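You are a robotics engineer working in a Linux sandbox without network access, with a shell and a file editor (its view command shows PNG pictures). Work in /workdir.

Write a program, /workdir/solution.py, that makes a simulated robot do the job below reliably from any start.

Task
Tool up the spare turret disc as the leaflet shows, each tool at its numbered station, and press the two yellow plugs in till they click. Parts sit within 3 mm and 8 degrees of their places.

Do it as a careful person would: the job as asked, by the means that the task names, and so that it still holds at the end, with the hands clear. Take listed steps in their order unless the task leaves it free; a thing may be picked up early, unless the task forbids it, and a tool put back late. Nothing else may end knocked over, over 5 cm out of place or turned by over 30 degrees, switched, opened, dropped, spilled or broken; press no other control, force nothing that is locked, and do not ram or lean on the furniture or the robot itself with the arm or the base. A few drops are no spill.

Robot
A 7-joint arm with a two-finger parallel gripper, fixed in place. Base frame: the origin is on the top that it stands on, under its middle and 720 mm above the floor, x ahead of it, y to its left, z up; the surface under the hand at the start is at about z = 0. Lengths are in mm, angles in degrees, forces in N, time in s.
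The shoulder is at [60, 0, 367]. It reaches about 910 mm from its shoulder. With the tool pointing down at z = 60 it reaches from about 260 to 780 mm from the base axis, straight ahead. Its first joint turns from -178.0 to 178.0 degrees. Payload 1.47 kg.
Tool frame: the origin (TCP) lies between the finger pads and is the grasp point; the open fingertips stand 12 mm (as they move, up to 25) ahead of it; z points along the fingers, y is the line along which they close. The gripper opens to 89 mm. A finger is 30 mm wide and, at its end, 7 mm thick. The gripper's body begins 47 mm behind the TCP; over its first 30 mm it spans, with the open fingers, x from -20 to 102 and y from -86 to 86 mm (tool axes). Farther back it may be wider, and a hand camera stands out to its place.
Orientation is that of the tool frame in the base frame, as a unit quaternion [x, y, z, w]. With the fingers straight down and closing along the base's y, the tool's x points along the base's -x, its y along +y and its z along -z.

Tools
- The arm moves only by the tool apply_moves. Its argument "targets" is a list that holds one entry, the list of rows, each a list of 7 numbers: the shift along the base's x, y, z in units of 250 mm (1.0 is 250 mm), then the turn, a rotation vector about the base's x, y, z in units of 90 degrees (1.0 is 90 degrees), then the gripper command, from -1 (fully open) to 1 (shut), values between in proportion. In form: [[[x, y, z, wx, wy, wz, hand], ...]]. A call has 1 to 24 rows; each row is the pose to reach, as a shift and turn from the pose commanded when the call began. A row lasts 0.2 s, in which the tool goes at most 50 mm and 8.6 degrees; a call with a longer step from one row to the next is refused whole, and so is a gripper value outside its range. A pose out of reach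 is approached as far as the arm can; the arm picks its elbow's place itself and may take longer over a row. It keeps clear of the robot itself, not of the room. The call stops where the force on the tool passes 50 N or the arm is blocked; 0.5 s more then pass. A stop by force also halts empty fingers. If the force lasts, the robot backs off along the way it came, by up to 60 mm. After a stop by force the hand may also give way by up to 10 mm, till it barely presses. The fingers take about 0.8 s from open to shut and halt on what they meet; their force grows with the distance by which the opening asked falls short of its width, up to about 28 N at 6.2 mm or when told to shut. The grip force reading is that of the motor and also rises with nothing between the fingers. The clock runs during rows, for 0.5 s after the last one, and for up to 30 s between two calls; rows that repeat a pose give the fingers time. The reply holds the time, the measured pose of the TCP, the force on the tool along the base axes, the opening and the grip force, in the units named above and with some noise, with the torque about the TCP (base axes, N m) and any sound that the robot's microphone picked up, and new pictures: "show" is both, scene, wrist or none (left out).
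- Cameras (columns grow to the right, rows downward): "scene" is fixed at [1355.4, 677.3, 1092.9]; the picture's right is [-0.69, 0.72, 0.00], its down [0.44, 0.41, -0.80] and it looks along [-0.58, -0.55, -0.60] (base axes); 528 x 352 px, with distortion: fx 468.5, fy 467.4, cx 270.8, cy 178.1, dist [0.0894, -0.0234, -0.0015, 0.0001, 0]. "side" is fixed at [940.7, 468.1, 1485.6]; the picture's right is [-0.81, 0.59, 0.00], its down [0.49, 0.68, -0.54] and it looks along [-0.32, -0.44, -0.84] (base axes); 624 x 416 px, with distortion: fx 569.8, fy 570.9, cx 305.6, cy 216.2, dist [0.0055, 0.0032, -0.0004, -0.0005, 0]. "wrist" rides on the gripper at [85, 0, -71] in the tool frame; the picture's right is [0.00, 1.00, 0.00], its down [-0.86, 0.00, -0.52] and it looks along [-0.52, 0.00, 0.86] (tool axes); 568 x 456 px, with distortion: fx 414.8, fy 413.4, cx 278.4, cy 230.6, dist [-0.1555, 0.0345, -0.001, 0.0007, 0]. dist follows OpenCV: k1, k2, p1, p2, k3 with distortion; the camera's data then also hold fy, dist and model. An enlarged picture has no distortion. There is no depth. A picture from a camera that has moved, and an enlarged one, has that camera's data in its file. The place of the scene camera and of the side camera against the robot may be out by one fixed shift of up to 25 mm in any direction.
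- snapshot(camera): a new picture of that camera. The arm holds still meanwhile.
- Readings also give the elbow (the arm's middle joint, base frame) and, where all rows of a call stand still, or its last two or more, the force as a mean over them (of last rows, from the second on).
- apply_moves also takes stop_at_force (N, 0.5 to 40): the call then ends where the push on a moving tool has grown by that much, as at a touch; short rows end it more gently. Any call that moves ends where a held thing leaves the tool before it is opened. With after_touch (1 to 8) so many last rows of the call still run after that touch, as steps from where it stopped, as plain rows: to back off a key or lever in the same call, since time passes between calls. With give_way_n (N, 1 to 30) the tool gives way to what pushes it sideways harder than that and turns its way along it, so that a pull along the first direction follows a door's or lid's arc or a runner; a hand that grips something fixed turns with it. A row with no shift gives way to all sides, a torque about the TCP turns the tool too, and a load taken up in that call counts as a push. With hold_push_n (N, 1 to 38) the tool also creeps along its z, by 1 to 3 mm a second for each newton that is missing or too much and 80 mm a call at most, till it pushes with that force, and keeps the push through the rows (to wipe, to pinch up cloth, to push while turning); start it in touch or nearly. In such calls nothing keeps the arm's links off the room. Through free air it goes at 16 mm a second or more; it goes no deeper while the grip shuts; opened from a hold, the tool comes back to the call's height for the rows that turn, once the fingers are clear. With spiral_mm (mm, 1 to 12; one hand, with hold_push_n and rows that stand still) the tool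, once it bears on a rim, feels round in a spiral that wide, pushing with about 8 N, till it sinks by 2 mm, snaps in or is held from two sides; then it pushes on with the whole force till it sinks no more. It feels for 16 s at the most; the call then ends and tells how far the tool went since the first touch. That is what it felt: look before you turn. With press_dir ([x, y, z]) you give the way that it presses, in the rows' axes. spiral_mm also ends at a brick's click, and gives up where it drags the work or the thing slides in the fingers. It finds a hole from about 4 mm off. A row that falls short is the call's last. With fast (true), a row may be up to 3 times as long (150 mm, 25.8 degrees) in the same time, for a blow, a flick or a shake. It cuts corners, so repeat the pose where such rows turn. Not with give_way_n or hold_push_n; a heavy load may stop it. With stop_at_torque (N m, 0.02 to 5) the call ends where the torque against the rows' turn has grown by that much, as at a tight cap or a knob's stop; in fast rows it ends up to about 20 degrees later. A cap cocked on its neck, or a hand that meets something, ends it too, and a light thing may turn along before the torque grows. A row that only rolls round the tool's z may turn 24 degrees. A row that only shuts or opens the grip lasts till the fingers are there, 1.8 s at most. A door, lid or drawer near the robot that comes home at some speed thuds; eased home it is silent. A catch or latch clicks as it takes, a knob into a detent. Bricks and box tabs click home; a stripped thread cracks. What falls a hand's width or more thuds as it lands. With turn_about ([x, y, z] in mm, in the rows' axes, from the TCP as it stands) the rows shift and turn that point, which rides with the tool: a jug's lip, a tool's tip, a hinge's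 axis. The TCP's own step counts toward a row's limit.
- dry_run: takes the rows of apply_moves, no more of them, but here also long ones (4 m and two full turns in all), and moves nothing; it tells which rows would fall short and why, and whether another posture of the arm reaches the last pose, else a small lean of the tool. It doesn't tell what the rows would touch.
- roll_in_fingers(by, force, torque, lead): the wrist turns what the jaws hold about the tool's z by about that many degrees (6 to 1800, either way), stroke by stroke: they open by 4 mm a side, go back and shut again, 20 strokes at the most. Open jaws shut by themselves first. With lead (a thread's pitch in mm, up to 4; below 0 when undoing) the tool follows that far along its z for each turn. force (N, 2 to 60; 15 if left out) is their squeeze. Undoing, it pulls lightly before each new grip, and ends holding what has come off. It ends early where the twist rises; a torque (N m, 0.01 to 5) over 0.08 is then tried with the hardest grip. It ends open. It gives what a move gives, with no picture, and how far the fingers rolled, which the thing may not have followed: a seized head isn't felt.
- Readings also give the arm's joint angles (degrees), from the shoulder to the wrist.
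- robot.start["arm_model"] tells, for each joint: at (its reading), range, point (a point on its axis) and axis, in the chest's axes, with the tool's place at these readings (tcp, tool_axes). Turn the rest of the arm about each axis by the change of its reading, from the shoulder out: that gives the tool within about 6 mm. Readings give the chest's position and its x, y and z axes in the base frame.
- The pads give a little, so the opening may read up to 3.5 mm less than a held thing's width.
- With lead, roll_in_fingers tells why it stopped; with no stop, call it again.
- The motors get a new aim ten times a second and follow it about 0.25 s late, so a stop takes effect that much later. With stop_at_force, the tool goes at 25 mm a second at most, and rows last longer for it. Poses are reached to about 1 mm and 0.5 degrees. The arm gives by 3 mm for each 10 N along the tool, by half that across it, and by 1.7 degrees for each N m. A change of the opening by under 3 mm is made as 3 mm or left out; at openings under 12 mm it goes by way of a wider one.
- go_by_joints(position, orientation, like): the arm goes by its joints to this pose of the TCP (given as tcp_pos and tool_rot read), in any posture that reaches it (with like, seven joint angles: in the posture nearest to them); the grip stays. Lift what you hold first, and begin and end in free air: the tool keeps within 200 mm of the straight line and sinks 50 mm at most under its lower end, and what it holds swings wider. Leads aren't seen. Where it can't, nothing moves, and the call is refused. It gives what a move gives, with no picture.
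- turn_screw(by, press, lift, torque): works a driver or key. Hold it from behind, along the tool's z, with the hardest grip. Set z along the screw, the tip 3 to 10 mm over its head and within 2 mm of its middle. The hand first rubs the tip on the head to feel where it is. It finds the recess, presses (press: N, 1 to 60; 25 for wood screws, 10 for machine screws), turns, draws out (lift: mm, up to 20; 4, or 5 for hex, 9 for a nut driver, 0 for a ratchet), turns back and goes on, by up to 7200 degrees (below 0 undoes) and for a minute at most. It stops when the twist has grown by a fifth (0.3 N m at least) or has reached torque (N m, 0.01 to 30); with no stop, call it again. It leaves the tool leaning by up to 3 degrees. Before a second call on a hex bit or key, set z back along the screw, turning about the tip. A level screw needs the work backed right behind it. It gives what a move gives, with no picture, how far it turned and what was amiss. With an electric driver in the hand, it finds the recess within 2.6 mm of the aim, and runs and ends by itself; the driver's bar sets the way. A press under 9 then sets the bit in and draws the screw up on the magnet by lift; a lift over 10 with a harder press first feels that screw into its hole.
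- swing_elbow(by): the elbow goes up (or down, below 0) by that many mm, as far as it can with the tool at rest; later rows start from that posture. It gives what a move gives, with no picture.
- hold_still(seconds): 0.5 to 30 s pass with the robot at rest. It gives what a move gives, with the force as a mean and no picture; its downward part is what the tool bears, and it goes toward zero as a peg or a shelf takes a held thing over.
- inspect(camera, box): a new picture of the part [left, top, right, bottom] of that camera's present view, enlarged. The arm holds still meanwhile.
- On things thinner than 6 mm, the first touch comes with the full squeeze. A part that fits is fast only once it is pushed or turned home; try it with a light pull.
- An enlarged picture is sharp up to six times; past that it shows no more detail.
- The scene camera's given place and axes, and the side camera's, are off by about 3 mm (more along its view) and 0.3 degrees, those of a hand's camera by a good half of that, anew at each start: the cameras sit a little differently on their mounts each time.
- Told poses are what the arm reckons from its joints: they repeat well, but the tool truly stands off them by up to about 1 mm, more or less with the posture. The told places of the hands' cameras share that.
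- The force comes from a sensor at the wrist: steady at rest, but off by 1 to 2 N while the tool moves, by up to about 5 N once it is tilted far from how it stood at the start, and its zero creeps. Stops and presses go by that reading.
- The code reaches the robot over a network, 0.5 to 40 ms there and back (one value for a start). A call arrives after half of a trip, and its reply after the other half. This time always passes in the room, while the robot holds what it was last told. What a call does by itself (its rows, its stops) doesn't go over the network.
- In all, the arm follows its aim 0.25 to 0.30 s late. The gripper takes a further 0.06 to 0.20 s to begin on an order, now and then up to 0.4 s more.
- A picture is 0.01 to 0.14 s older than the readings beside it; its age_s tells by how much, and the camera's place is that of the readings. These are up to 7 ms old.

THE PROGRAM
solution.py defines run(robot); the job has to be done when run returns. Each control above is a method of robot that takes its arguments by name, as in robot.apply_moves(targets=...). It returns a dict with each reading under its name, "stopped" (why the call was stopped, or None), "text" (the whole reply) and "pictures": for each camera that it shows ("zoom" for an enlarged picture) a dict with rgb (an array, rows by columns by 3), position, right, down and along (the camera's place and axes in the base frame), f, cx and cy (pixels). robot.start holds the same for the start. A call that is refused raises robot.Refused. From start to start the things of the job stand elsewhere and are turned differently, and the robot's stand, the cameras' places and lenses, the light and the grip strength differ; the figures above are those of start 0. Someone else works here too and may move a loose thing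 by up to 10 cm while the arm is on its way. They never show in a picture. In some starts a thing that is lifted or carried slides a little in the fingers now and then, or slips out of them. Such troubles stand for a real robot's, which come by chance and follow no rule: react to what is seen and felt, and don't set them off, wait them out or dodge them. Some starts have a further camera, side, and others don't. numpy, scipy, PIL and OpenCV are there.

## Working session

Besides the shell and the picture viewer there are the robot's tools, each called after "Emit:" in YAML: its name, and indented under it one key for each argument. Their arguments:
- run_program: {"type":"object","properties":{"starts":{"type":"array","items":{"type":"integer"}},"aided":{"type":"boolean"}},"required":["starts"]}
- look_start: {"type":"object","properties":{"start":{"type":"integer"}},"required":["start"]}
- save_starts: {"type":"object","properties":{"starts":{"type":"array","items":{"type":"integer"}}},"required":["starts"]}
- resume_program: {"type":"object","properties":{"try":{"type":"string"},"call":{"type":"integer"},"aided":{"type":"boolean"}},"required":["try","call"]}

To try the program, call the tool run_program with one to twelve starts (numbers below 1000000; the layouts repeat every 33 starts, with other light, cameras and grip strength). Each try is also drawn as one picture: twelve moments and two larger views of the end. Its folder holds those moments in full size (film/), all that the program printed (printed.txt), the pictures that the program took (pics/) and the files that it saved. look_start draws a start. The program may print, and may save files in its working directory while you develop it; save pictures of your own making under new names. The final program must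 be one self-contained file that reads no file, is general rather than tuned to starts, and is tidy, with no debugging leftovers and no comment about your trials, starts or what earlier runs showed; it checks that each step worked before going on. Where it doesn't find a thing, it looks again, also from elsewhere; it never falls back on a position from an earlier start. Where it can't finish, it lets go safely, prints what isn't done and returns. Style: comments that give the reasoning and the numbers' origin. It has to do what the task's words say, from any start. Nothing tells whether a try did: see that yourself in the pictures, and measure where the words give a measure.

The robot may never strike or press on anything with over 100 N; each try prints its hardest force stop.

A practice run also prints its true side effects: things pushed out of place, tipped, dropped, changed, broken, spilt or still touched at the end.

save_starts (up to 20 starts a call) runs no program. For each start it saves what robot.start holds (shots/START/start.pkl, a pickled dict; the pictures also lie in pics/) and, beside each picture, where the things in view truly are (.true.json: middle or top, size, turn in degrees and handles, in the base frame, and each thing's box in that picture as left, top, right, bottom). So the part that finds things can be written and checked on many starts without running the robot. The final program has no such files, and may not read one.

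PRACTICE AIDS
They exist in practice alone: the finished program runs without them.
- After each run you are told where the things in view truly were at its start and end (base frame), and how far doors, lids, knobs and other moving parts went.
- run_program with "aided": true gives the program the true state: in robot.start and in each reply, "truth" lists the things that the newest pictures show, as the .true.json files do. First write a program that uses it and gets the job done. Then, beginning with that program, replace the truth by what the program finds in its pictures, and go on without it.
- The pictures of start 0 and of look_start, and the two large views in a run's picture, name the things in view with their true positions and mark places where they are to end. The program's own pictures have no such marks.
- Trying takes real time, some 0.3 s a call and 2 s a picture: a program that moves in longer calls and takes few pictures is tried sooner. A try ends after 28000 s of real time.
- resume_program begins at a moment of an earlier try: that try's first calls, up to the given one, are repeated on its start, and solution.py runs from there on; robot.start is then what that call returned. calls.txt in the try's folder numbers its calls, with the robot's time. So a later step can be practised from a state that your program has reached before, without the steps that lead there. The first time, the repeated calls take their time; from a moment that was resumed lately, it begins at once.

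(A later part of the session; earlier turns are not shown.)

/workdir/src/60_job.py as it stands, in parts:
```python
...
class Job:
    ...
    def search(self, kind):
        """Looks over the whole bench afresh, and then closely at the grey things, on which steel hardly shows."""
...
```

```bash
cd /workdir && cat src/20_models.py src/40_arm.py
```

```text
# -------------------------------------------------- what the things look like

# Each finish as mean and spread of its colour against the table's wood (see Picture.colours):
# first as it looks when lit from above, then in shade or on a side that mirrors the table.
FINISHES = {
    "wood": [((0.0, 0.0, 0.0), (0.13, 0.02, 0.03)), ((-0.35, 0.01, -0.02), (0.22, 0.045, 0.045))],
    "alu": [((0.42, -0.19, -0.3), (0.13, 0.04, 0.025))],
    "aluside": [((-0.3, -0.13, -0.2), (0.2, 0.07, 0.06))],
    "paper": [((0.28, -0.14, -0.23), (0.15, 0.02, 0.02)), ((-0.3, -0.16, -0.24), (0.45, 0.06, 0.06))],
    "orange": [((0.0, 0.31, 0.2), (0.11, 0.08, 0.08)), ((-0.7, 0.42, 0.35), (0.28, 0.1, 0.13))],
    "slate": [((-0.14, -0.25, -0.34), (0.12, 0.025, 0.02))],
    "iron": [((-0.45, -0.33, -0.36), (0.18, 0.04, 0.03)), ((0.2, -0.2, -0.31), (0.25, 0.04, 0.03))],
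    "hole": [((-1.1, 0.1, 0.0), (0.28, 0.35, 0.35))],
    "black": [((-0.65, -0.21, -0.31), (0.32, 0.035, 0.03)), ((-1.05, -0.05, -0.14), (0.16, 0.09, 0.07))],
    "steel": [((0.0, -0.21, -0.3), (0.3, 0.04, 0.03)), ((-0.4, -0.09, -0.14), (0.17, 0.055, 0.05)),
              ((-0.3, -0.05, -0.06), (0.12, 0.04, 0.05))],
    "brass": [((0.08, -0.01, 0.45), (0.2, 0.06, 0.15)), ((-0.62, 0.11, 0.58), (0.22, 0.09, 0.17))],
    "yellow": [((0.1, -0.06, 0.55), (0.13, 0.06, 0.17)), ((-0.3, 0.05, 1.0), (0.25, 0.07, 0.3))],
    "any": [],
}
PAINT = {name: k for k, name in enumerate(FINISHES)}

# All sizes below were measured with the hand's camera and by touch.

DISC_TOP = 50.0
STATION_RADIUS, PIN_RADIUS, NUMBER_RADIUS = 90.0, 107.0, 53.0


def on_disc(station, radius=STATION_RADIUS):
    """Stations count anticlockwise from the disc's x axis."""
    return turn(Z, 45 * (station - 1)) @ (radius, 0, DISC_TOP)


DISC = Shape([block((-114, 114), (-114, 114), (0, 8), "iron"),
              Piece([ring(135, z, n=8) for z in (8, DISC_TOP)], ["aluside", "aluside", "alu"]),
              Lathe([(36.3, DISC_TOP), (36.3, 54.2)], "alu")],
             [Mark(on_disc(k), 8.8, "any", 30) for k in range(1, 9)]
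             + [Mark(on_disc(k, PIN_RADIUS), 3.5, "any", 10) for k in (2, 6)], step=6)
HOLDER_RACK = Shape([block((-128, 128), (-75.5, 75.5), (0, 36), "orange")],
                    [Mark((x, y, 36), 9, "hole", 30) for x in (-99, -33, 33, 99) for y in (-40, 40)]
                    + [Mark((x, 57 * np.sign(x), 36), 3.5, "any", 10) for x in (-99, -33, 33, 99)], step=6)
TOOL_RACK = Shape([block((-108, 108), (-62, 62), (0, 32), ["any", "any", "slate"])],
                  [Mark((x, y, 32), r, "hole", 26.5) for x in (-84, -28, 28, 84) for y, r in ((-36, 6.8), (36, 10.8))],
                  step=6)


def sign_board(half_width, foot, back, top, depth, toe):
    """A printed board that faces along y and leans back, with the room that its stand takes."""
    xs = (-half_width, half_width)
    return Shape([Piece([rectangle(xs, (-3, 0), foot), rectangle(xs, (-back - 3, -back), top)], "paper"),
                  Piece([rectangle(xs, (-depth, -4), 0), rectangle(xs, (-back - 5, -back - 4), top - 2)], "any"),
                  block(xs, (-depth, toe), (0, min(foot, 6)), "any")], step=8)


LEAFLET = sign_board(210, 1, 152, 265, 193, 0)
TOOL_LIST = sign_board(125, 26, 107, 230, 118, 20)

# The plate that the arm stands on, the arm's foot and the mast behind it, in the base frame.
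MOUNT = Shape([block((-148, 139), (-134, 221), (0, 102), "any"), Lathe([(66, 100), (66, 400)], "any", (60, 0)),
               Lathe([(50, 100), (50, 400)], "any", (-100, 170))])


@dataclass(eq=False)
class Hold:
    """Two opposite sides that the pads can take, with points half-way between the places that they touch."""
    axis: np.ndarray
    width: float
    points: np.ndarray


def round_hold(radius, low, high):
    return Hold(Y, 2 * radius, grid([0], [0], np.arange(low + 0.5, high)))


def end_hold(length, radius):
    return Hold(Z, length, ring(radius, length / 2))


class Kind(Shape):
    """A kind of loose part.  Its origin is at its foot and z runs along its axis.

    `rests` are the directions that point up when it lies or leans, as (tilt from z, heading).
    `twins` are the turns that leave its bulk as it was: end for end or, for a block, those of a cube.
    """

    def __init__(self, name, paint, pieces, marks=(), *, holds, rests, count=1, turned=True):
        super().__init__(pieces, marks)
        self.name, self.paint, self.holds, self.count, self.turned = name, paint, holds, count, turned
        self.rests = [swing(turn(Z, toward) @ turn(Y, tilt) @ Z, Z) for tilt, toward in [(0, 0), *rests]]
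        self.length = self.corners[:, 2].max()
        points, _, paints, _ = self.skin
        self.heart = points[paints == PAINT[paint]].mean(0)
        turns = turn(X, [180]) if turned else Rotation.create_group("O").as_matrix()
        self.twins = pose(self.heart, turns[turns.trace(axis1=1, axis2=2) < 2.9]) @ pose(-self.heart)

    def oddness(self, poses):
        """The share of its evidence that a pose forfeits: most parts stand upright, and few are between rests."""
        off = angle_between(poses[:, None, 2, :3], np.array(self.rests)[:, 2]) if not self.turned else abs(
            angle_between(poses[:, None, 2, :3], Z) - angle_between(np.array(self.rests)[:, 2], Z))
        return 0.06 * (off[:, 0] > 20) + np.minimum(off.min(1), 10) / 200


def drill(name, paint, length, point):
    return Kind(name, paint, [Lathe([(5, 0), (6, 1), (6, length - point), (0.3, length)], paint)],
                holds=[round_hold(6, 1, length - point)], rests=[(90, 0)])


SHANK = Lathe([(6.5, 0), (8, 1.5), (8, 30)], "steel")
PLUG = Kind("plug", "yellow",
            [Lathe([(7, 0), (8, 1), (8, 14)], "yellow"), Lathe([(16, 14), (16, 18)], "yellow"),
             Lathe([(9, 18), (9, 33), (8, 34)], "yellow")],
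            holds=[round_hold(9, 18, 33), round_hold(16, 14, 18), round_hold(8, 1, 14), end_hold(34, 6)],
            rests=[(60, 0), (115, 0), (180, 0)], count=2)
SQUARE = Kind("square holder", "black",
              [SHANK, block((-19, 23), (-18, 18), (30, 64), "black"), Lathe([(3, 22), (3, 30)], "steel", (17, 0)),
               block((23, 45.5), (-5.8, 5.8), (50, 62), "steel"),
               prism([(36, 0), (43.5, -4.5), (51, 0), (43.5, 4.5)], 62, 65, "brass")],
              [Mark((x, 0, 64), 4.2, "steel") for x in (-8.5, 10.5)],
              holds=[Hold(Y, 36, grid(range(-18, 23, 4), [0], range(31, 64, 4))),
                     Hold(X, 42, grid([2], range(-16, 17, 4), range(31, 64, 4))), end_hold(64, 5)],
              rests=[(90, 0), (90, 90), (90, -90), (54, 180), (55, 153), (55, -153), (180, 0)],
              count=2, turned=False)
ROUND = Kind("round holder", "black",
             [SHANK, Lathe([(20, 30), (20, 62.5), (18.5, 64)], ["black", "black", "steel", "black"])],
             [Mark((0, 0, 64), 11.8, "steel"), Mark((0, 0, 64), 10.3, "black", 28)],
             holds=[round_hold(20, 30, 62), round_hold(8, 2, 30), end_hold(64, 5)],
             rests=[(40, 0), (90, 0), (180, 0)], count=4)
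SLEEVE = Kind("sleeve", "brass",
              [Lathe([(9, 0), (10, 1), (10, 26)], "brass"), Lathe([(14, 26), (14, 37), (13, 38)], "brass")],
              [Mark((0, 0, 38), 6.6, "hole", 40)],
              holds=[round_hold(14, 26, 37), round_hold(10, 1, 26), end_hold(38, 8)],
              rests=[(81, 0), (180, 0)], count=4)
COUNTERSINK = Kind("countersink", "steel",
                   [Lathe([(5, 0), (6, 1), (6, 64)], "steel"),
                    Lathe([(6, 64), (12.5, 67), (12.5, 73), (0.3, 87)], "steel")],
                   holds=[round_hold(12.5, 67, 73), round_hold(6, 1, 64)], rests=[(84, 0)])
SPOT_DRILL = drill("spot drill", "steel", 79, 6)
TAP = Kind("thread tap", "black",
           [Lathe([(5, 0), (6, 1), (6, 65)], "black"), Lathe([(4.8, 65), (4.8, 76)], "black"),
            Lathe([(6, 76), (6, 98), (4.5, 102)], "black")],
           holds=[round_hold(6, 1, 98)], rests=[(90, 0)])
TWIST_DRILL = drill("twist drill", "brass", 121, 4)
KINDS = [PLUG, SQUARE, ROUND, SLEEVE, COUNTERSINK, SPOT_DRILL, TAP, TWIST_DRILL]


@lru_cache
def hand_shape(gap):
    """The gripper at this opening, in the tool frame, up to the wrist; all but the fingers 3 mm too large."""
    tip = finger_tip(gap)
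    inner, closed = gap / 2, 89 - gap
    knuckle_y, knuckle_z = 86 - 0.35 * closed, -68 + 0.38 * closed
    pieces = [block((-28, 28), (-54, 54), (-75, -44), "any"), block((-40, 40), (-54, 54), (-155, -72), "any"),
              Piece([ring(47, z, n=8) for z in (-290, -155)], "any"), block((-59, -32), (-25, 25), (-121, -77), "any"),
              block((72, 111), (-16, 16), (-102, -62), "any"), block((35, 88), (-16, 16), (-128, -82), "any")]
    for side in (1, -1):
        def span(a, b):
            return sorted((side * a, side * b))
        pieces += [block((-15, 15), span(inner, inner + 7), (tip - 38, tip), "any"),
                   block((-11, 11), span(inner + 7, inner + 14.5), (tip - 50, tip - 8), "any"),
                   Piece([rectangle((-14, 14), span(20, knuckle_y), knuckle_z - 8),
                          rectangle((-14, 14), span(inner + 3, inner + 20), tip - 38)], "any")]
    return Shape(pieces)


def finger_tip(gap):
    """How far the tips stand ahead of the TCP: the fingers swing on 55 mm links."""
    return np.sqrt(55 ** 2 - (35.5 - (89 - gap) / 2) ** 2) - 30


def open_pads():
    """The pads of the open hand, in the tool frame; all is masked but the two edges that stand against the bench."""
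    pieces = []
    for side in (1, -1):
        pieces += [block((-14.6, 15), sorted((side * 44.5, side * 46)), (-25, 10.85), "black"),
                   block((-14.59, 15), sorted((side * 45, side * 52)), (-34, 10.84), "any"),
                   block((10, 17), sorted((side * 43, side * 52)), (-34, 13), "any"),
                   block((-17, 17), sorted((side * 43, side * 52)), (-34, -19), "any")]
    return Shape(pieces, step=1.5)


# ------------------------------------------------------------------- the arm

OPEN = 89.0
# The pace near things, 12 mm/s.  A stop comes late, and a finger that meets the bench at 16 mm/s can strike with 90 N.
SLOW = 0.048


def hand_rot(yaw, pitch=0.0):
    """Fingers down with the camera's side toward `yaw`; `pitch` swings the fingers toward that side."""
    return turn(Z, yaw) @ turn(Y, -pitch) @ np.diag([1.0, -1.0, -1.0])


class Kinematics:
    """Forward and inverse kinematics of the told arm model, for many postures at once."""

    def __init__(self, start):
        model = start["arm_model"]
        chest = pose(start["chest position"], np.transpose(start["chest axes"]))
        self.zero = np.array(model["at"])
        self.points = place(chest, model["point"])
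        self.axes = unit(np.array(model["axis"]) @ chest[:3, :3].T)
        self.tool = chest @ pose(model["tcp"], Rotation.from_matrix(np.transpose(model["tool_axes"])).as_matrix())
        self.shoulder = self.points[0]
        # Well inside the joints' ranges; the elbow stays bent (it is straight at 23 degrees), the
        # upper arm leans back only a little, and the hand stays off the forearm.
        self.low = np.array([-170, -55, -90, 40, -140, -65, -163])
        self.high = np.array([170, 100, 90, 173, 140, 135, 163])

    def links(self, joints):
        """How each link has moved from the model's posture: one pose for each posture and joint."""
        turns = np.radians(joints - self.zero)[..., None] * self.axes
        T = np.zeros((*joints.shape, 4, 4))
        T[..., :3, :3] = Rotation.from_rotvec(turns.reshape(-1, 3)).as_matrix().reshape(*joints.shape, 3, 3)
        T[..., :3, 3] = self.points - (T[..., :3, :3] @ self.points[..., None])[..., 0]
        T[..., 3, 3] = 1
        for k in range(1, 7):
            T[:, k] = T[:, k - 1] @ T[:, k]
        return T

    def forward(self, joints):
        return self.links(joints)[:, -1] @ self.tool

    def forearm(self, joints):
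        """Points along the middle of the arm, from the elbow over the wrist to the flange."""
        links = self.links(joints)
        elbow, wrist, flange = (place(links[:, k], self.points[k]) for k in (3, 5, 6))
        return np.concatenate([np.linspace(elbow, wrist, 8, axis=1), np.linspace(wrist, flange, 3, axis=1)], axis=1)

    def plain_posture(self, tools):
        """A first guess: the arm in one upright plane, elbow up, the last joint making the turn."""
        out = heading(tools[:, :3, 3] - 200 * tools[:, :3, 2] - self.shoulder)
        untilted = Rotation.from_matrix(tools[:, :3, :3] @ hand_rot(0)).as_quat()
        yaw = 2 * np.degrees(np.arctan2(untilted[:, 2], untilted[:, 3]))
        joints = np.tile([0.0, 15, 0, 110, 0, 50, 0], (len(tools), 1))
        joints[:, 0], joints[:, 6] = out, wrap(out - yaw)
        return joints

    def solve(self, tools, guess=None):
        """Postures for a stack of tool poses, and which of them are true and within the limits."""
        joints = self.plain_posture(tools) if guess is None else np.broadcast_to(guess, (len(tools), 7)).copy()
        lever = 250.0  # mm that weigh as much as a radian
        for step in range(24):
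            links = self.links(joints)
            now = links[:, -1] @ self.tool
            miss = np.hstack([(tools - now)[:, :3, 3] / lever,
                              np.radians(rotation_vector(tools[:, :3, :3] @ np.swapaxes(now[:, :3, :3], 1, 2)))])
            axes = (links[..., :3, :3] @ self.axes[..., None])[..., 0]
            points = (links[..., :3, :3] @ self.points[..., None])[..., 0] + links[..., :3, 3]
            J = np.concatenate([np.cross(axes, now[:, None, :3, 3] - points) / lever, axes], axis=2)
            # The spare freedom goes to keeping the two twisting joints near their middles.
            ease = -np.radians(joints) * [0, 0, 0.5, 0, 0.25, 0, 0] * (step < 16)
            rest = miss - (ease[:, None] @ J)[:, 0]
            damping = np.eye(6) * (0.02 if step < 8 else 0.001)
            change = ease + (J @ np.linalg.solve(np.swapaxes(J, 1, 2) @ J + damping, rest[..., None]))[..., 0]
            joints += np.degrees(change) / np.maximum(1, abs(change).max(1, keepdims=True) / 0.5)
            joints[:, 3] = np.maximum(joints[:, 3], 30)
        return joints, (norm(miss) < 0.004) & ((joints > self.low) & (joints < self.high)).all(1)


class Trouble(Exception):
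    """A step did not work out; the job goes on from what is then seen."""

    def __init__(self, what, fell_at=None):
        super().__init__(what)
        self.fell_at = fell_at


class Arm:
    """The robot's controls in terms of poses, with its newest readings."""

    def __init__(self, robot):
        self.robot, self.kinematics = robot, Kinematics(robot.start)
        self.camera = Camera(robot.start["pictures"]["wrist"])
        self.opening = OPEN  # the gap last asked for
        self.held = None  # the part between the fingers, as a body in the tool frame
        self.clicks = 0
        self._note(robot.start)

    def _note(self, reply):
        self.tool = pose(reply["tcp_pos"], Rotation.from_quat(reply["tool_rot"]).as_matrix())
        self.joints, self.gap = np.array(reply["joint angles"]), reply["finger_gap"]
        self.stopped = reply["stopped"]
        self.clicks += bool(re.search("heard:.*(snap|click)", reply["text"]))

    def _rows(self, shifts, turns, **options):
        rows = np.column_stack([shifts / 250, turns / 90, np.full(len(shifts), 1 - 2 * self.opening / OPEN)])
        self._note(self.robot.apply_moves(targets=[rows.tolist()], **options))
        if self.held and (self.gap < 8 or "left the tool" in str(self.stopped)):
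            lost, self.held = self.held, None
            raise Trouble(f"the {lost.shape.name} slipped out of the fingers", place(self.tool, lost.middle))

    def follow(self, poses, pace=0.86, **options):
        """Goes through these poses on straight lines, in rows of that share of the longest allowed."""
        way = np.concatenate([self.tool[None], poses.reshape(-1, 4, 4)])
        rots = Rotation.from_matrix(way[:, :3, :3])
        turns = np.degrees((rots[1:] * rots[:-1].inv()).magnitude())
        steps = np.maximum(norm(np.diff(way[:, :3, 3], axis=0)) / 50, turns / 8.6) / pace
        gone = np.concatenate([[0], np.cumsum(steps + 1e-6)])
        stops = np.linspace(0, gone[-1], int(gone[-1]) + 2)[1:]
        stops = np.append(stops, [gone[-1]] * (not options))  # a row more lets the arm catch up
        rows = pose(np.column_stack([np.interp(stops, gone, c) for c in way[:, :3, 3].T]), Slerp(gone, rots)(stops).as_matrix())
        for some in in_lots(rows, 20):
            self._rows((some - self.tool)[:, :3, 3], rotation_vector(some[:, :3, :3] @ self.tool[:3, :3].T), **options)
            if self.stopped:
                break

    def sink(self, by, force):
        """Goes straight down, slowly, but no farther than till it pushes with that force."""
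        self.follow(raised(self.tool, -by), pace=SLOW, stop_at_force=force)

    def rise(self, by):
        self.follow(raised(self.tool, by), pace=0.3)

    def push(self, force, **options):
        """Pushes straight down with that force for 1.6 s."""
        self._rows(np.zeros((8, 3)), np.zeros((8, 3)), hold_push_n=force, press_dir=[0, 0, -1], **options)

    def wiggle(self, angle):
        """Twists the held part to and fro, bearing down on it and giving way sideways, and tells whether it sank.

        The arm is the spring: 3.5 mm make 12 N.
        """
        height, axis = self.tool[2, 3], (self.tool @ self.held.pose - self.tool)[:3, 3] * [1, 1, 0]
        twists = angle * np.array([0, 0.5, 1, 0.5, 0, -0.5, -1, -0.5, 0, 0])
        self._rows(np.outer(np.linspace(2, 3.5, 10), -Z), np.outer(twists, Z), give_way_n=1.5, turn_about=axis.tolist())
        note("wiggle", angle, height - self.tool[2, 3]) #dev
        sank = self.tool[2, 3] < height - 2
        if not sank:
            self.rise(3.5)
        return sank

    def is_in_hole(self):
        """Whether the held part, lifted off whatever it rests on, is stopped on both sides.

        It is moved along the line in which the fingers close, for it can't swing that way.
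        """
        self.rise(3.5)
        start, aside, stops = self.tool, unit(self.tool[:3, 1] * [1, 1, 0]), []
        for way in (5, -5):
            self.follow(pose(way * aside) @ start, pace=0.025, stop_at_force=3)
            stops.append(self.stopped)
            note("feel", (self.tool - start)[:3, 3] @ aside, bool(self.stopped)) #dev
        self.follow(start)
        self.sink(3.5, 4)
        return all(stops)

    def set_gap(self, gap):
        self.opening = gap
        self._rows(np.zeros((1, 3)), np.zeros((1, 3)))

    def look(self):
        return Picture(self.camera, self.robot.snapshot(camera="wrist")["pictures"]["wrist"], self.gap)

    def foot(self):
        """The height of the held part's foot."""
        return (self.tool @ self.held.pose)[2, 3]

    def grip_left(self):
        """How far the held part can slide down before it leaves the fingers."""
        tips = place(self.tool, grid((-15, 15), [0], [finger_tip(self.gap)]))
        return max(place(self.tool @ self.held.pose, self.held.shape.corners)[:, 2].max() - tips[:, 2].min(), 1)

    def sag(self):
        """The room kept under the held part beyond the usual 25 mm: a drill can slide by 40 mm and still be held."""
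        return np.clip(self.grip_left() - 20, 0, 25)

    def is_at(self, tool):
        return norm((tool - self.tool)[:3, 3]) < 5 and norm(rotation_vector(tool[:3, :3] @ self.tool[:3, :3].T)) < 3

    def _go_by_joints(self, tool, joints):
        """Rows let the elbow drift aside; this move also brings it back."""
        try:
            self._note(self.robot.go_by_joints(position=tool[:3, 3].tolist(), like=joints.tolist(),
                                               orientation=Rotation.from_matrix(tool[:3, :3]).as_quat().tolist()))
        except self.robot.Refused:
            note("refused", joints) #dev
            return False
        return True

    def travel(self, tool, joints, space):
        """Goes to a pose the way that the joints would, lifted as far as it takes to pass over everything.

        The arm cuts corners, so rising, crossing and sinking are calls of their own.
        """
        postures = np.linspace(self.joints, joints, 48)
        way = self.kinematics.forward(postures)
        way[0], way[-1] = self.tool, tool
        needs = [space.lift_to_cross(way, postures, hand_shape(round(gap)).shell)
                 for gap in (self.gap, max(self.opening, self.gap))]
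        if self.held:
            needs.append(space.lift_to_cross(way, postures, place(self.held.pose, self.held.shape.shell)) + self.sag())
        need = cv2.dilate(np.max(needs, axis=0, initial=0), np.ones((5, 1))).ravel()
        way = raised(way, np.minimum(np.maximum.accumulate(need), np.maximum.accumulate(need[::-1])[::-1]))
        if way[0, 2, 3] > self.tool[2, 3] + 3:
            self.follow(way[0])
        drifted = abs(self.joints[2]) > 25 and not self.held and need.max() < 10
        if not (drifted and self._go_by_joints(tool, joints)):
            self.follow(way[1:])
        if not (self.is_at(way[-1]) or self.is_at(tool)):
            raise Trouble(f"the arm did not get there ({self.stopped})")
        if self.tool[2, 3] > tool[2, 3] + 5:
            self.follow(tool)
```

```bash
cd /workdir && cat > t40.py <<'EOF'
import glob,re,numpy as np
for d in sorted(glob.glob('runs/02[3-7]_*')+glob.glob('runs/03[0-3]_*')):
    try: L=open(d+'/log.txt').read().split('\n')
    except: continue
    E=[];left=[];seat=''
    for l in L:
        m=re.search(r' close .* e\[(\S+) (\S+) (\S+)\] T\S+ dy\S+ \(',l)
        if m: 
            e=[float(x) for x in m.groups()]
            if max(map(abs,e))<8: E.append(e)
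        m=re.search(r' disc \[.*\] \S+ \S+ (\[.*\])',l)
        if m: seat=m.group(1)
    if E:
        E=np.array(E); print(d[5:],len(E),np.round(np.median(E,0),1),np.round(E.std(0),1),seat)
EOF
python3 t40.py
```

```text
023_start10 23 [0.6 0.2 0.7] [0.7 0.4 0.5] [1.4 0.0 3.3]
023_start11 20 [0.2 0.8 0.3] [0.4 0.5 0.6] [-0.4 0.6 -1.5]
023_start12 22 [-0.4  0.5 -0.6] [0.6 0.4 0.8] [-0.8 0.4 0.9]
023_start2 24 [ 0.4 -0.  -0. ] [0.2 0.3 0.6] [-0.7 2.2 2.1]
023_start3 10 [ 0.4  0.2 -0.2] [0.3 0.4 0.4] [-0.4 0.3 -3.7]
023_start4 25 [-0.2  1.2  0.2] [0.7 0.9 0.4] [-0.7 -0.1 0.6]
023_start6 19 [ 0.3  0.9 -0.3] [0.4 0.4 0.7] [0.4 0.4 3.4]
023_start7 20 [0.8 0.1 0.9] [0.4 0.7 0.4] [0.3 1.0 -3.9]
023_start8 21 [-0.4 -0.2  0. ] [0.4 0.5 0.7] [-2.4 1.3 0.5]
023_start9 21 [ 0.1 -0.2  0.2] [0.3 0.4 0.5] [0.3 0.4 0.2]
024_start15 21 [-0.1  0.9 -0.1] [0.6 0.6 0.5] [-0.3 0.1 3.5]
024_start16 30 [0.  0.6 0.4] [0.3 0.2 0.5] [-0.6 1.8 1.0]
024_start17 18 [ 0.4 -0.2  0.4] [0.2 0.3 0.5] [0.6 -0.1 -3.3]
024_start18 28 [-0.5  0.3  0.3] [0.7 0.4 0.6] [0.5 1.2 0.9]
024_start19 22 [-0.2 -0.1  0.4] [0.4 0.4 0.5] [-1.1 0.6 -2.3]
024_start20 18 [-0.1 -0.2  0.2] [0.6 0.4 0.6] [0.0 -0.8 -4.6]
024_start21 21 [-0.3 -0.2  0.3] [0.3 0.3 0.5] [1.0 0.1 -0.1]
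024_start22 19 [-0.9  0.  -0.1] [0.4 0.6 0.7] [-0.2 0.0 1.5]
024_start23 26 [-0.  -0.5 -0.3] [0.7 0.5 0.7] [-0.1 -1.0 -0.8]
024_start24 22 [ 0.5  0.7 -0.5] [1.4 1.5 1.2] [0.4 -0.4 3.2]
025_start0 18 [0.3 0.8 0.4] [0.5 0.4 0.6] [-1.7 -1.7 -1.8]
025_start13 23 [-0.3  0.2  0.4] [0.3 0.2 0.4] [-0.7 0.3 -0.9]
025_start25 18 [0.  0.4 0.4] [0.4 0.3 0.4] [-0.7 -0.5 0.0]
025_start26 20 [ 0.5  0.  -0.1] [0.4 0.4 0.7] [-0.1 0.0 -2.1]
025_start27 21 [-0.3 -0.8  0.2] [0.3 0.6 0.5] [-0.0 1.0 -1.3]
025_start28 19 [-0.2  0.   0.8] [0.5 0.6 0.7] [1.0 -0.6 -5.3]
025_start29 19 [ 0.1 -0.2  0.3] [0.3 0.3 0.5] [1.9 -1.0 1.9]
025_start30 22 [ 0.  -0.2  0.6] [0.3 0.5 0.6] [-1.3 -0.5 1.8]
025_start31 30 [ 0.  -0.1  0.4] [0.3 0.4 0.5] [-0.6 -0.3 1.0]
025_start32 19 [-0.2 -0.6  0.7] [0.4 0.5 0.5] [-1.1 -2.2 -0.7]
025_start5 20 [-0.5  0.1  1.2] [0.6 1.1 0.8] [0.4 -0.3 -1.9]
026_start65 18 [-0.1 -0.5  0.4] [0.3 0.4 0.4] [0.1 0.3 0.2]
027_start33 20 [ 1. -0.  1.] [0.5 0.8 0.5] [1.7 -0.8 1.7]
027_start34 23 [ 0.1 -0.2  0.2] [0.3 1.2 0.6] [1.5 -1.1 0.4]
027_start35 21 [ 0.   0.  -0.1] [0.4 0.3 0.6] [0.2 2.0 -3.5]
027_start36 21 [-0.7 -0.5  0.3] [0.6 0.3 0.5] [0.5 0.5 1.4]
027_start37 22 [ 0.2  0.4 -0. ] [0.5 0.3 0.5] [1.1 0.1 0.2]
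027_start38 21 [0.3 0.  0.5] [0.5 0.6 0.4] [0.8 -1.8 0.5]
027_start39 21 [-0.3  0.   0.3] [0.3 0.3 0.6] [0.1 0.7 3.3]
027_start40 20 [-0.2  0.1  0.2] [0.3 0.4 0.4] [0.6 -0.8 1.8]
027_start41 22 [-0.6  0.2  0.2] [0.7 0.4 0.5] [-1.2 -0.6 0.8]
027_start42 21 [-0.6  0.3  0. ] [0.3 0.4 0.4] [0.9 2.2 1.9]
027_start43 18 [-0.6  0.   0.2] [0.3 0.4 0.5] [-0.1 0.8 -4.3]
030_start50 61 [0.3 0.4 0.2] [0.7 0.7 2.2] [0.0 0.4 -3.8]
030_start51 43 [0. 0. 0.] [0.6 0.6 1. ] [-0.2 0.4 1.4]
030_start52 35 [0.3 0.4 0.4] [0.4 0.4 0.7] [0.2 1.0 3.4]
030_start53 41 [-0.1  0.5 -0.6] [0.4 0.4 0.8] [0.9 0.4 4.5]
030_start54 37 [-0.2  0.5 -0.3] [0.5 0.4 0.5] [0.7 0.4 -1.5]
030_start55 37 [-0.3 -0.4 -0.2] [0.3 0.6 0.5] [-1.0 0.5 -4.4]
030_start56 40 [ 0.  -0.4  0.3] [1.  0.8 1.3] [0.3 0.1 0.1]
030_start57 37 [-0.8  0.2 -0.5] [0.6 0.8 0.9] [-1.7 2.2 3.2]
032_start55 26 [-0.3 -0.2 -0.1] [0.3 0.4 0.4] [-1.1 0.6 -4.4]
032_start58 20 [ 0.4 -0.4  0.6] [0.4 0.3 0.5] [1.9 0.2 -1.4]
033_start55 21 [-0.2 -0.2  0. ] [0.3 0.4 0.4] [-1.0 0.5 -4.4]
033_start59 78 [ 1.8 -1.2  3. ] [0.5 0.6 0.7] [-0.8 -1.1 0.2]
```

```bash
cd /workdir && cat src/30_vision.py
```

```text
# -------------------------------------------------------------------- seeing

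CAMERA_MOUNT = pose((85, 0, -71), turn(Y, -31) @ turn(Z, 90))  # as told; axes: right, down, along


class Camera:
    """The hand camera's lens, and what has been learnt of it: its true seat, and the colour of wood."""

    def __init__(self, shot):
        self.height, self.width = shot["rgb"].shape[:2]
        self.f, self.centre = np.array([shot["f"], shot.get("fy", shot["f"])]), np.array([shot["cx"], shot["cy"]])
        self.dist = np.array(shot.get("dist", np.zeros(5)), float)
        pixels = np.dstack(np.meshgrid(np.arange(self.width), np.arange(self.height))).reshape(-1, 1, 2)
        lens = np.array([[self.f[0], 0, self.centre[0]], [0, self.f[1], self.centre[1]], [0, 0, 1]])
        flat = cv2.undistortPointsIter(pixels.astype(float), lens, self.dist, None, None, (cv2.TERM_CRITERIA_COUNT, 20, 0))
        self.rays = np.float32(np.dstack([flat.reshape(self.height, self.width, 2), np.ones((self.height, self.width))]))
        self.seat = np.eye(4)
        self.woods = [(5.0, 0.12, 0.31)]  # see log_colours

    def project(self, points):
        return np.stack(self.columns_and_rows(points), -1)

    def columns_and_rows(self, points):
        """Where points in the camera's frame show; what is behind it lands far outside."""
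        depth = np.maximum(points[..., 2], 1.0)
        x, y = points[..., 0] / depth, points[..., 1] / depth
        k1, k2, p1, p2, k3 = self.dist
        r2 = np.minimum(x * x + y * y, 2.0)
        scale = 1 + r2 * (k1 + r2 * (k2 + r2 * k3)) + 2 * (p1 * y + p2 * x)
        return (x * scale + p2 * r2) * self.f[0] + self.centre[0], (y * scale + p1 * r2) * self.f[1] + self.centre[1]


def log_colours(rgb):
    """Brightness, red against green and green against blue, as logarithms; the 20 damps grain in the dark."""
    r, g, b = np.moveaxis(np.log(rgb + 20), -1, 0)
    return np.stack([(r + g + b) / 3, r - g, g - b], -1)


class Picture:
    """A picture of the hand camera, with the hand as it then stood."""

    def __init__(self, camera, shot, gap):
        self.camera, self.rgb = camera, shot["rgb"]
        axes = np.column_stack([shot["right"], shot["down"], shot["along"]])
        self.told = pose(shot["position"], Rotation.from_matrix(axes).as_matrix())
        self.hand = Body(hand_shape(round(gap)), self.told @ inverse(CAMERA_MOUNT))
        self.smooth = cv2.GaussianBlur(self.rgb.astype(np.float32), (0, 0), 0.8)
        # Exposure and white balance float, so colours are taken against the table's wood.
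        some = log_colours(self.smooth[::4, ::4]).reshape(-1, 3)
        self.wood = np.float32(np.median(camera.woods, axis=0))
        for spread in ((0.6, 0.15, 0.13), (0.3, 0.07, 0.09)):  # paper is 0.23 bluer, and so stays out
            wooden = (abs(some - self.wood) < spread).all(1)
            if wooden.mean() > 0.04:
                self.wood = np.median(some[wooden], axis=0)
        camera.woods.append(self.wood)

    @property
    def pose(self):
        return self.told @ self.camera.seat

    @property
    def eye(self):
        return self.pose[:3, 3]

    def pixels(self, points):
        return self.camera.project(place(inverse(self.pose), points))

    def colours_at(self, points):
        """The colours, against the table's wood, at a grid of points."""
        rgb = cv2.remap(self.smooth, np.float32(self.pixels(points)), None, cv2.INTER_LINEAR, None, cv2.BORDER_REPLICATE)
        return log_colours(rgb) - self.wood


def likelihoods(colours):
    """Log density of each finish at each colour, over a floor that stands for glints and stray things."""
    fits, channels = np.full((len(FINISHES), len(colours)), -1.5, np.float32), colours.T.copy()
    for fit, looks in zip(fits, FINISHES.values()):
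        for mean, spread in np.float32(looks)[..., None]:
            np.maximum(fit, -0.5 * (((channels - mean) / spread) ** 2).sum(0) - np.log(spread).sum(), out=fit)
    return fits


class Window:
    """A picture, or its part round a place, beside what the known bodies would show there.

    `gain[paint]` tells for each pixel how much better that paint explains it than they do.
    """

    def __init__(self, picture, bodies, about=None, radius=0, cells=150):
        self.picture, camera = picture, picture.camera
        low, high = np.zeros(2), np.array([camera.width, camera.height])
        if about is not None:
            ball = picture.pixels(about + radius * DIRECTIONS)
            low, high = np.clip(ball.min(0), 0, high - 1), np.clip(ball.max(0), 1, high)
        self.range = picture.eye[2] if about is None else norm(about - picture.eye)
        self.stride = int(np.ceil((high - low).max() / cells))
        self.low = low.astype(int)
        self.cut = tuple(slice(a, int(np.ceil(b)), self.stride) for a, b in zip(self.low[::-1], high[::-1]))
        rays = camera.rays[self.cut]
        self.size = np.array(rays.shape[1::-1])
        self.depth = np.full(self.size.prod(), 1e5, np.float32)
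        self.paint = np.full(self.size.prod(), PAINT["any"], np.uint8)
        self._draw([picture.hand, *bodies], rays.reshape(-1, 3))
        # Where two paints meet, the pixels are a blend and tell nothing.
        labels, brush = self.paint.reshape(rays.shape[:2]), np.ones((3 if self.stride > 1 else 4,) * 2)
        self.telling = ((cv2.erode(labels, brush) == cv2.dilate(labels, brush)) & (labels != PAINT["any"])).ravel()

    def _draw(self, bodies, rays):
        ways = unit(rays)
        for body in bodies:
            camera = inverse(body.pose) @ self.picture.pose
            R, eye = camera[:3, :3], camera[:3, 3]
            for piece in body.shape.pieces:
                to = np.float32((piece.middle - eye) @ R)
                slack = to @ to - piece.radius ** 2
                near = np.flatnonzero(ways @ to > (np.sqrt(slack) if slack > 0 else -np.inf))
                for some in in_lots(near, 2000):
                    turned = rays[some] @ R.T
                    depth, entries = piece.cast(eye, turned)
                    front = depth < self.depth[some]
                    self.depth[some[front]] = depth[front]
                    paints = piece.paints[entries[:, front].argmax(0)]
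                    self.paint[some[front]] = body.shape.marked(eye + depth[front, None] * turned[front], paints)

    def colours(self):
        return log_colours(self.picture.smooth[self.cut]).reshape(-1, 3) - self.picture.wood

    @cached_property
    def gain(self):
        colours = self.colours()
        fits = likelihoods(colours)
        known = np.take_along_axis(fits, self.paint[None], 0)
        # Each paint is judged by how far it falls short of the best, and by no more than a factor of e**4.
        floor = np.maximum(known, fits[[PAINT[kind.paint] for kind in KINDS]].max(0)) - 4
        gain = np.minimum(np.maximum(fits, floor) - np.maximum(known, floor), 4) / 4
        gain[PAINT["any"]] = 0
        # Any grey face can pass for steel.  But the steel things are slim, and so unlike most of the 50 mm round them.
        half = int(np.clip(25 * self.picture.camera.f[0] / self.range / self.stride, 1, 60))
        usual = cv2.medianBlur(np.uint8(self.picture.smooth[self.cut]), 2 * half + 1).reshape(-1, 3)
        unlike = norm((colours + self.picture.wood - log_colours(np.float32(usual))) / np.float32([0.12, 0.04, 0.04]))
        gain[PAINT["steel"]] = np.minimum(gain[PAINT["steel"]], np.maximum(unlike - 0.7, 0))
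        return np.float16(gain * self.telling)

    def look_up(self, points):
        """For points in the camera's frame: their cells, and which of them lie open to view."""
        column, row = (np.rint((at - low) / self.stride).astype(int)
                       for at, low in zip(self.picture.camera.columns_and_rows(points), self.low))
        inside = (column >= 0) & (column < self.size[0]) & (row >= 0) & (row < self.size[1])
        index = (row * self.size[0] + column) * inside
        return index, inside & (points[..., 2] < self.depth[index] + 4)


def windows_on(pictures, bodies, about, radius, most=5):
    """Windows round a place, of the pictures that show most of it."""
    def shown(picture):
        ball = picture.pixels(about + 0.5 * radius * DIRECTIONS)
        return ((ball > 0) & (ball < picture.rgb.shape[1::-1])).all(1).mean()

    nearest = sorted((p for p in pictures if shown(p) > 0.25), key=lambda p: norm(p.eye - about))
    windows = [Window(picture, bodies, about, radius) for picture in nearest[:most + 4]]
    core = about + 0.4 * radius * DIRECTIONS
    core[:, 2] = abs(core[:, 2])

    def worth(window):
        index, shows = window.look_up(place(inverse(window.picture.pose), core))
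        return (shows & window.telling[index]).mean() / norm(window.picture.eye - about)

    return sorted(windows, key=worth, reverse=True)[:most]


def evidence(shape, poses, windows, every=1):
    """For each pose: the area (mm2, summed over the windows) that speaks for it less the area that
    speaks against it, and the whole area that was in view."""
    points, normals, paints, areas = shape.skin
    points, normals, paints = points[::every], normals[::every], paints[::every]
    total, seen = np.zeros((2, len(poses)))
    back = inverse(poses)
    for window in windows:
        eye = place(back, window.picture.eye)
        facing = (eye @ normals.T - (points * normals).sum(1)) / norm(eye - shape.middle)[:, None]
        shown = areas[((eye - shape.middle) @ DIRECTIONS.T).argmax(1), ::every] * np.maximum(facing, 0) * every
        some = np.flatnonzero(shown > 0)
        k, j = np.divmod(some, len(points))
        seen_at = place(inverse(window.picture.pose) @ poses, points).reshape(-1, 3).take(some, axis=0)
        index, shows = window.look_up(seen_at)
        weight = shown.take(some) * (window.range / norm(seen_at)) ** 2 * (shows & window.telling[index])
        total += np.bincount(k, weight * window.gain[paints[j], index], len(poses))
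        seen += np.bincount(k, weight, len(poses))
    return total, seen


def agreement_of(body, windows):
    """The share of the body's seen area that speaks for it (below 0: against it), and that area."""
    total, seen = evidence(body.shape, body.pose[None], windows)
    return total[0] / (seen[0] + 1), seen[0]


def merit(total, seen):
    """Evidence, with a bonus where next to nothing speaks against it; else the pose that covers the most would win."""
    return total * np.clip(total / (seen + 1), 0.75, 1)


def as_matrix(spread):
    return np.diag(spread) if np.ndim(spread) == 1 else spread


def climb(shape, seeds, windows, spread, settle=lambda poses: poses, oddness=lambda poses: 0):
    """Random hill climbing from several poses at once, in ever smaller steps; the weaker ones drop out.

    `spread` is the first size of the steps (see fit_edges); `settle` sets poses down.
    Returns the best pose, its evidence, and the share of its area that agrees.
    """
    random = np.random.default_rng(0)
    for size in np.geomspace(1, 0.12, 9):
        steps = random.normal(size=(len(seeds), 28, 6)) * size
        steps[:, 0] = 0
        steps[:, 1:10, 3:] = 0
        steps = steps @ as_matrix(spread).T
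        tries = settle(nudged(seeds[:, None], place(seeds, shape.middle)[:, None], steps).reshape(-1, 4, 4))
        total, seen = evidence(shape, tries, windows, 2 if size > 0.4 else 1)
        total -= oddness(tries) * abs(total)
        merits = merit(total, seen)
        best = merits.reshape(len(seeds), -1).argmax(1) + 28 * np.arange(len(seeds))
        best = best[np.argsort(-merits[best])][:max(2, len(seeds) * 3 // 4)]
        seeds = tries[best]
    return seeds[0], total[best[0]], total[best[0]] / (seen[best[0]] + 1)


def edge_terms(body, window, reach):
    """Matches the body's edges to colour steps up to `reach` pixels to their side.

    Returns for each edge point the pixels that it should move, how clear that step is, how much edge it
    stands for, its place in the camera's frame, and how many pixels a shift by 1 mm along each axis is worth.
    """
    picture, project = window.picture, window.picture.camera.project
    points, ways, lengths = body.shape.seen_edges(place(inverse(body.pose), picture.eye))
    to_camera = inverse(picture.pose) @ body.pose
    points, ways = place(to_camera, points), ways @ to_camera[:3, :3].T
    pixels = project(points)
    along = project(points + 0.1 * ways) - pixels
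    across = unit(along)[:, ::-1] * [1, -1]
    keep = np.ones(len(points), bool)
    for side in (-1, 1):  # both sides of the edge must be clear of the fingers and of nearer things
        aside = np.column_stack([across, 0 * lengths]) * points[:, 2:] * side * (reach + 2) / picture.camera.f[0]
        keep &= window.look_up((points + aside) * (1 - 8 / points[:, 2:]))[1]
    keep &= window.look_up(points)[1]
    points, pixels, across, spans = points[keep], pixels[keep], across[keep], (10 * norm(along) * lengths)[keep]
    if not keep.any():
        return spans, spans, spans, points, points
    steps = np.arange(-reach - 1.5, reach + 1.6, 0.5)
    profile = 0
    for beside in (-1, 0, 1):
        spots = np.float32(pixels[:, None] + steps[:, None] * across[:, None] + beside * across[:, None, ::-1] * [1, -1])
        profile += cv2.remap(picture.smooth, spots[..., 0], spots[..., 1], cv2.INTER_LINEAR, None, cv2.BORDER_REPLICATE) / 3
    rise, steps = norm(profile[:, 2:] - profile[:, :-2]), steps[2:-2]
    before, here, after = rise[:, :-2], rise[:, 1:-1], rise[:, 2:]
    contrast = here * (here >= before) * (here >= after) / (profile[:, 2:-2].mean(-1) + 40)
    best = np.arange(len(rise)), (np.minimum(contrast, 0.18) * np.exp(-(steps / (0.85 * reach)) ** 2)).argmax(1)
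    bend = np.minimum(before[best] - 2 * here[best] + after[best], -1e-6)
    moves = steps[best[1]] + np.clip(0.25 * (before[best] - after[best]) / bend, -0.25, 0.25)
    rates = np.column_stack([((project(points + 0.1 * axis) - pixels) * across).sum(1) * 10 for axis in (X, Y, Z)])
    return moves, np.clip((contrast[best] - 0.02) / 0.07, 0, 1), np.minimum(spans / 4, 1), points, rates


def fit_edges(body, windows, spread, reaches=(6, 4, 3, 2, 2), seat_spread=(0,) * 6):
    """Moves the body till its edges lie on those of the pictures (Gauss-Newton with a robust loss).

    `spread` is how far it is expected to move along and about the base's axes, or a 6x6 matrix
    whose columns are such moves.  With `seat_spread` the camera's seat is corrected as well.
    Returns the fitted body, the share of its edges that match a clear step, and how many points those are.
    """
    camera = windows[0].picture.camera
    freedom = np.zeros((12, 12))
    freedom[:6, :6] = as_matrix(spread)
    freedom[6:, 6:] = as_matrix(seat_spread)
    gone = np.zeros(12)
    for reach in reaches:
        terms = []
        for window in windows:
            *found, points, rates = edge_terms(body, window, reach)
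            R = window.picture.pose[:3, :3]
            levers = place(window.picture.pose, points) - body.middle
            terms.append(np.column_stack([*found, rates @ R.T, np.radians(np.cross(levers, rates @ R.T)),
                                          -rates, -np.radians(np.cross(points, rates))]))
        terms = np.vstack(terms)
        (moves, clear, sizes), J = terms[:, :3].T, terms[:, 3:] @ freedom
        step = np.zeros(12)
        for _ in range(6):
            # Neighbouring points err alike, so each counts as a measurement good to 1.5 pixels only.
            trust = clear * sizes / (1 + ((moves - J @ step) / (0.3 * reach)) ** 2) / 1.5 ** 2
            step = np.linalg.solve(J.T @ (J * trust[:, None]) + np.eye(12), J.T @ (trust * moves) - gone)
        gone += step
        twist = freedom @ step
        body = Body(body.shape, nudged(body.pose, body.middle, twist[:6]))
        camera.seat = camera.seat @ pose(twist[6:9], turn(twist[9:]))
    matches = (clear * sizes) @ (abs(moves - J @ step) < 0.8)
    return body, matches / (sizes.sum() + 1), matches


def seat_camera(pictures, body, windows_for):
    """Finds how the camera truly sits on the hand, and returns the body fitted with that.

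    The open fingers tell its shift.  A body seen with the hand turned several ways tells its tilt.
    """
    camera, pads = pictures[0].camera, open_pads()

    def from_pads(picture, seat):
        camera.seat = seat
        _, _, matches = fit_edges(Body(pads, picture.hand.pose), [Window(picture, [])], np.zeros(6),
                                  (16, 12, 8, 5, 3, 2), (3, 3, 6, 0, 0, 0))
        return matches, camera.seat

    # From a start that is far off, the fit may settle on one finger alone.
    starts = pose(grid((-3, 0, 3), (-2, 2), (-5, 0, 5)))
    _, rough = max(map(from_pads, itertools.cycle(pictures), starts), key=lambda fit: fit[0])
    camera.seat = np.median([from_pads(picture, rough)[1] for picture in pictures], axis=0)
    tilts = np.zeros((6, 6))  # about the finger tips, which so stay where they were seen
    tilts[:, 3:] = 0.3 * np.vstack([np.radians(np.cross(place(inverse(CAMERA_MOUNT), (-15, 0, 10)), np.eye(3))).T, np.eye(3)])
    return fit_edges(body, windows_for(), (3, 3, 1, 0, 0, 2), (10, 8, 6, 4, 3, 2, 2), tilts)[0]


def plan_view(windows, cells, heights, paints):
    """For each paint and height, the mean gain over a grid of places."""
    points = np.float32([np.dstack([cells, np.full(cells.shape[:2], height)]) for height in heights])
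    total, count = np.zeros((len(paints), *points.shape[:-1]), np.float32), np.full(points.shape[:-1], 0.7, np.float32)
    for window in windows:
        for k, layer in enumerate(points):
            index, shows = window.look_up(place(inverse(window.picture.pose), layer))
            shows &= window.telling[index]
            total[:, k] += window.gain[[PAINT[paint] for paint in paints]][:, index] * shows
            count[k] += shows
    return total / count


def cells_over(low, high, step):
    return np.dstack(np.meshgrid(np.arange(low[0], high[0], step), np.arange(low[1], high[1], step), indexing="ij"))


def peaks(values, cells, least):
    """Places where the values are greatest in their neighbourhood, the greatest first."""
    top = (values >= cv2.dilate(values, np.ones((7, 7)))) & (values > least)
    return cells[top][np.argsort(-values[top])]
```

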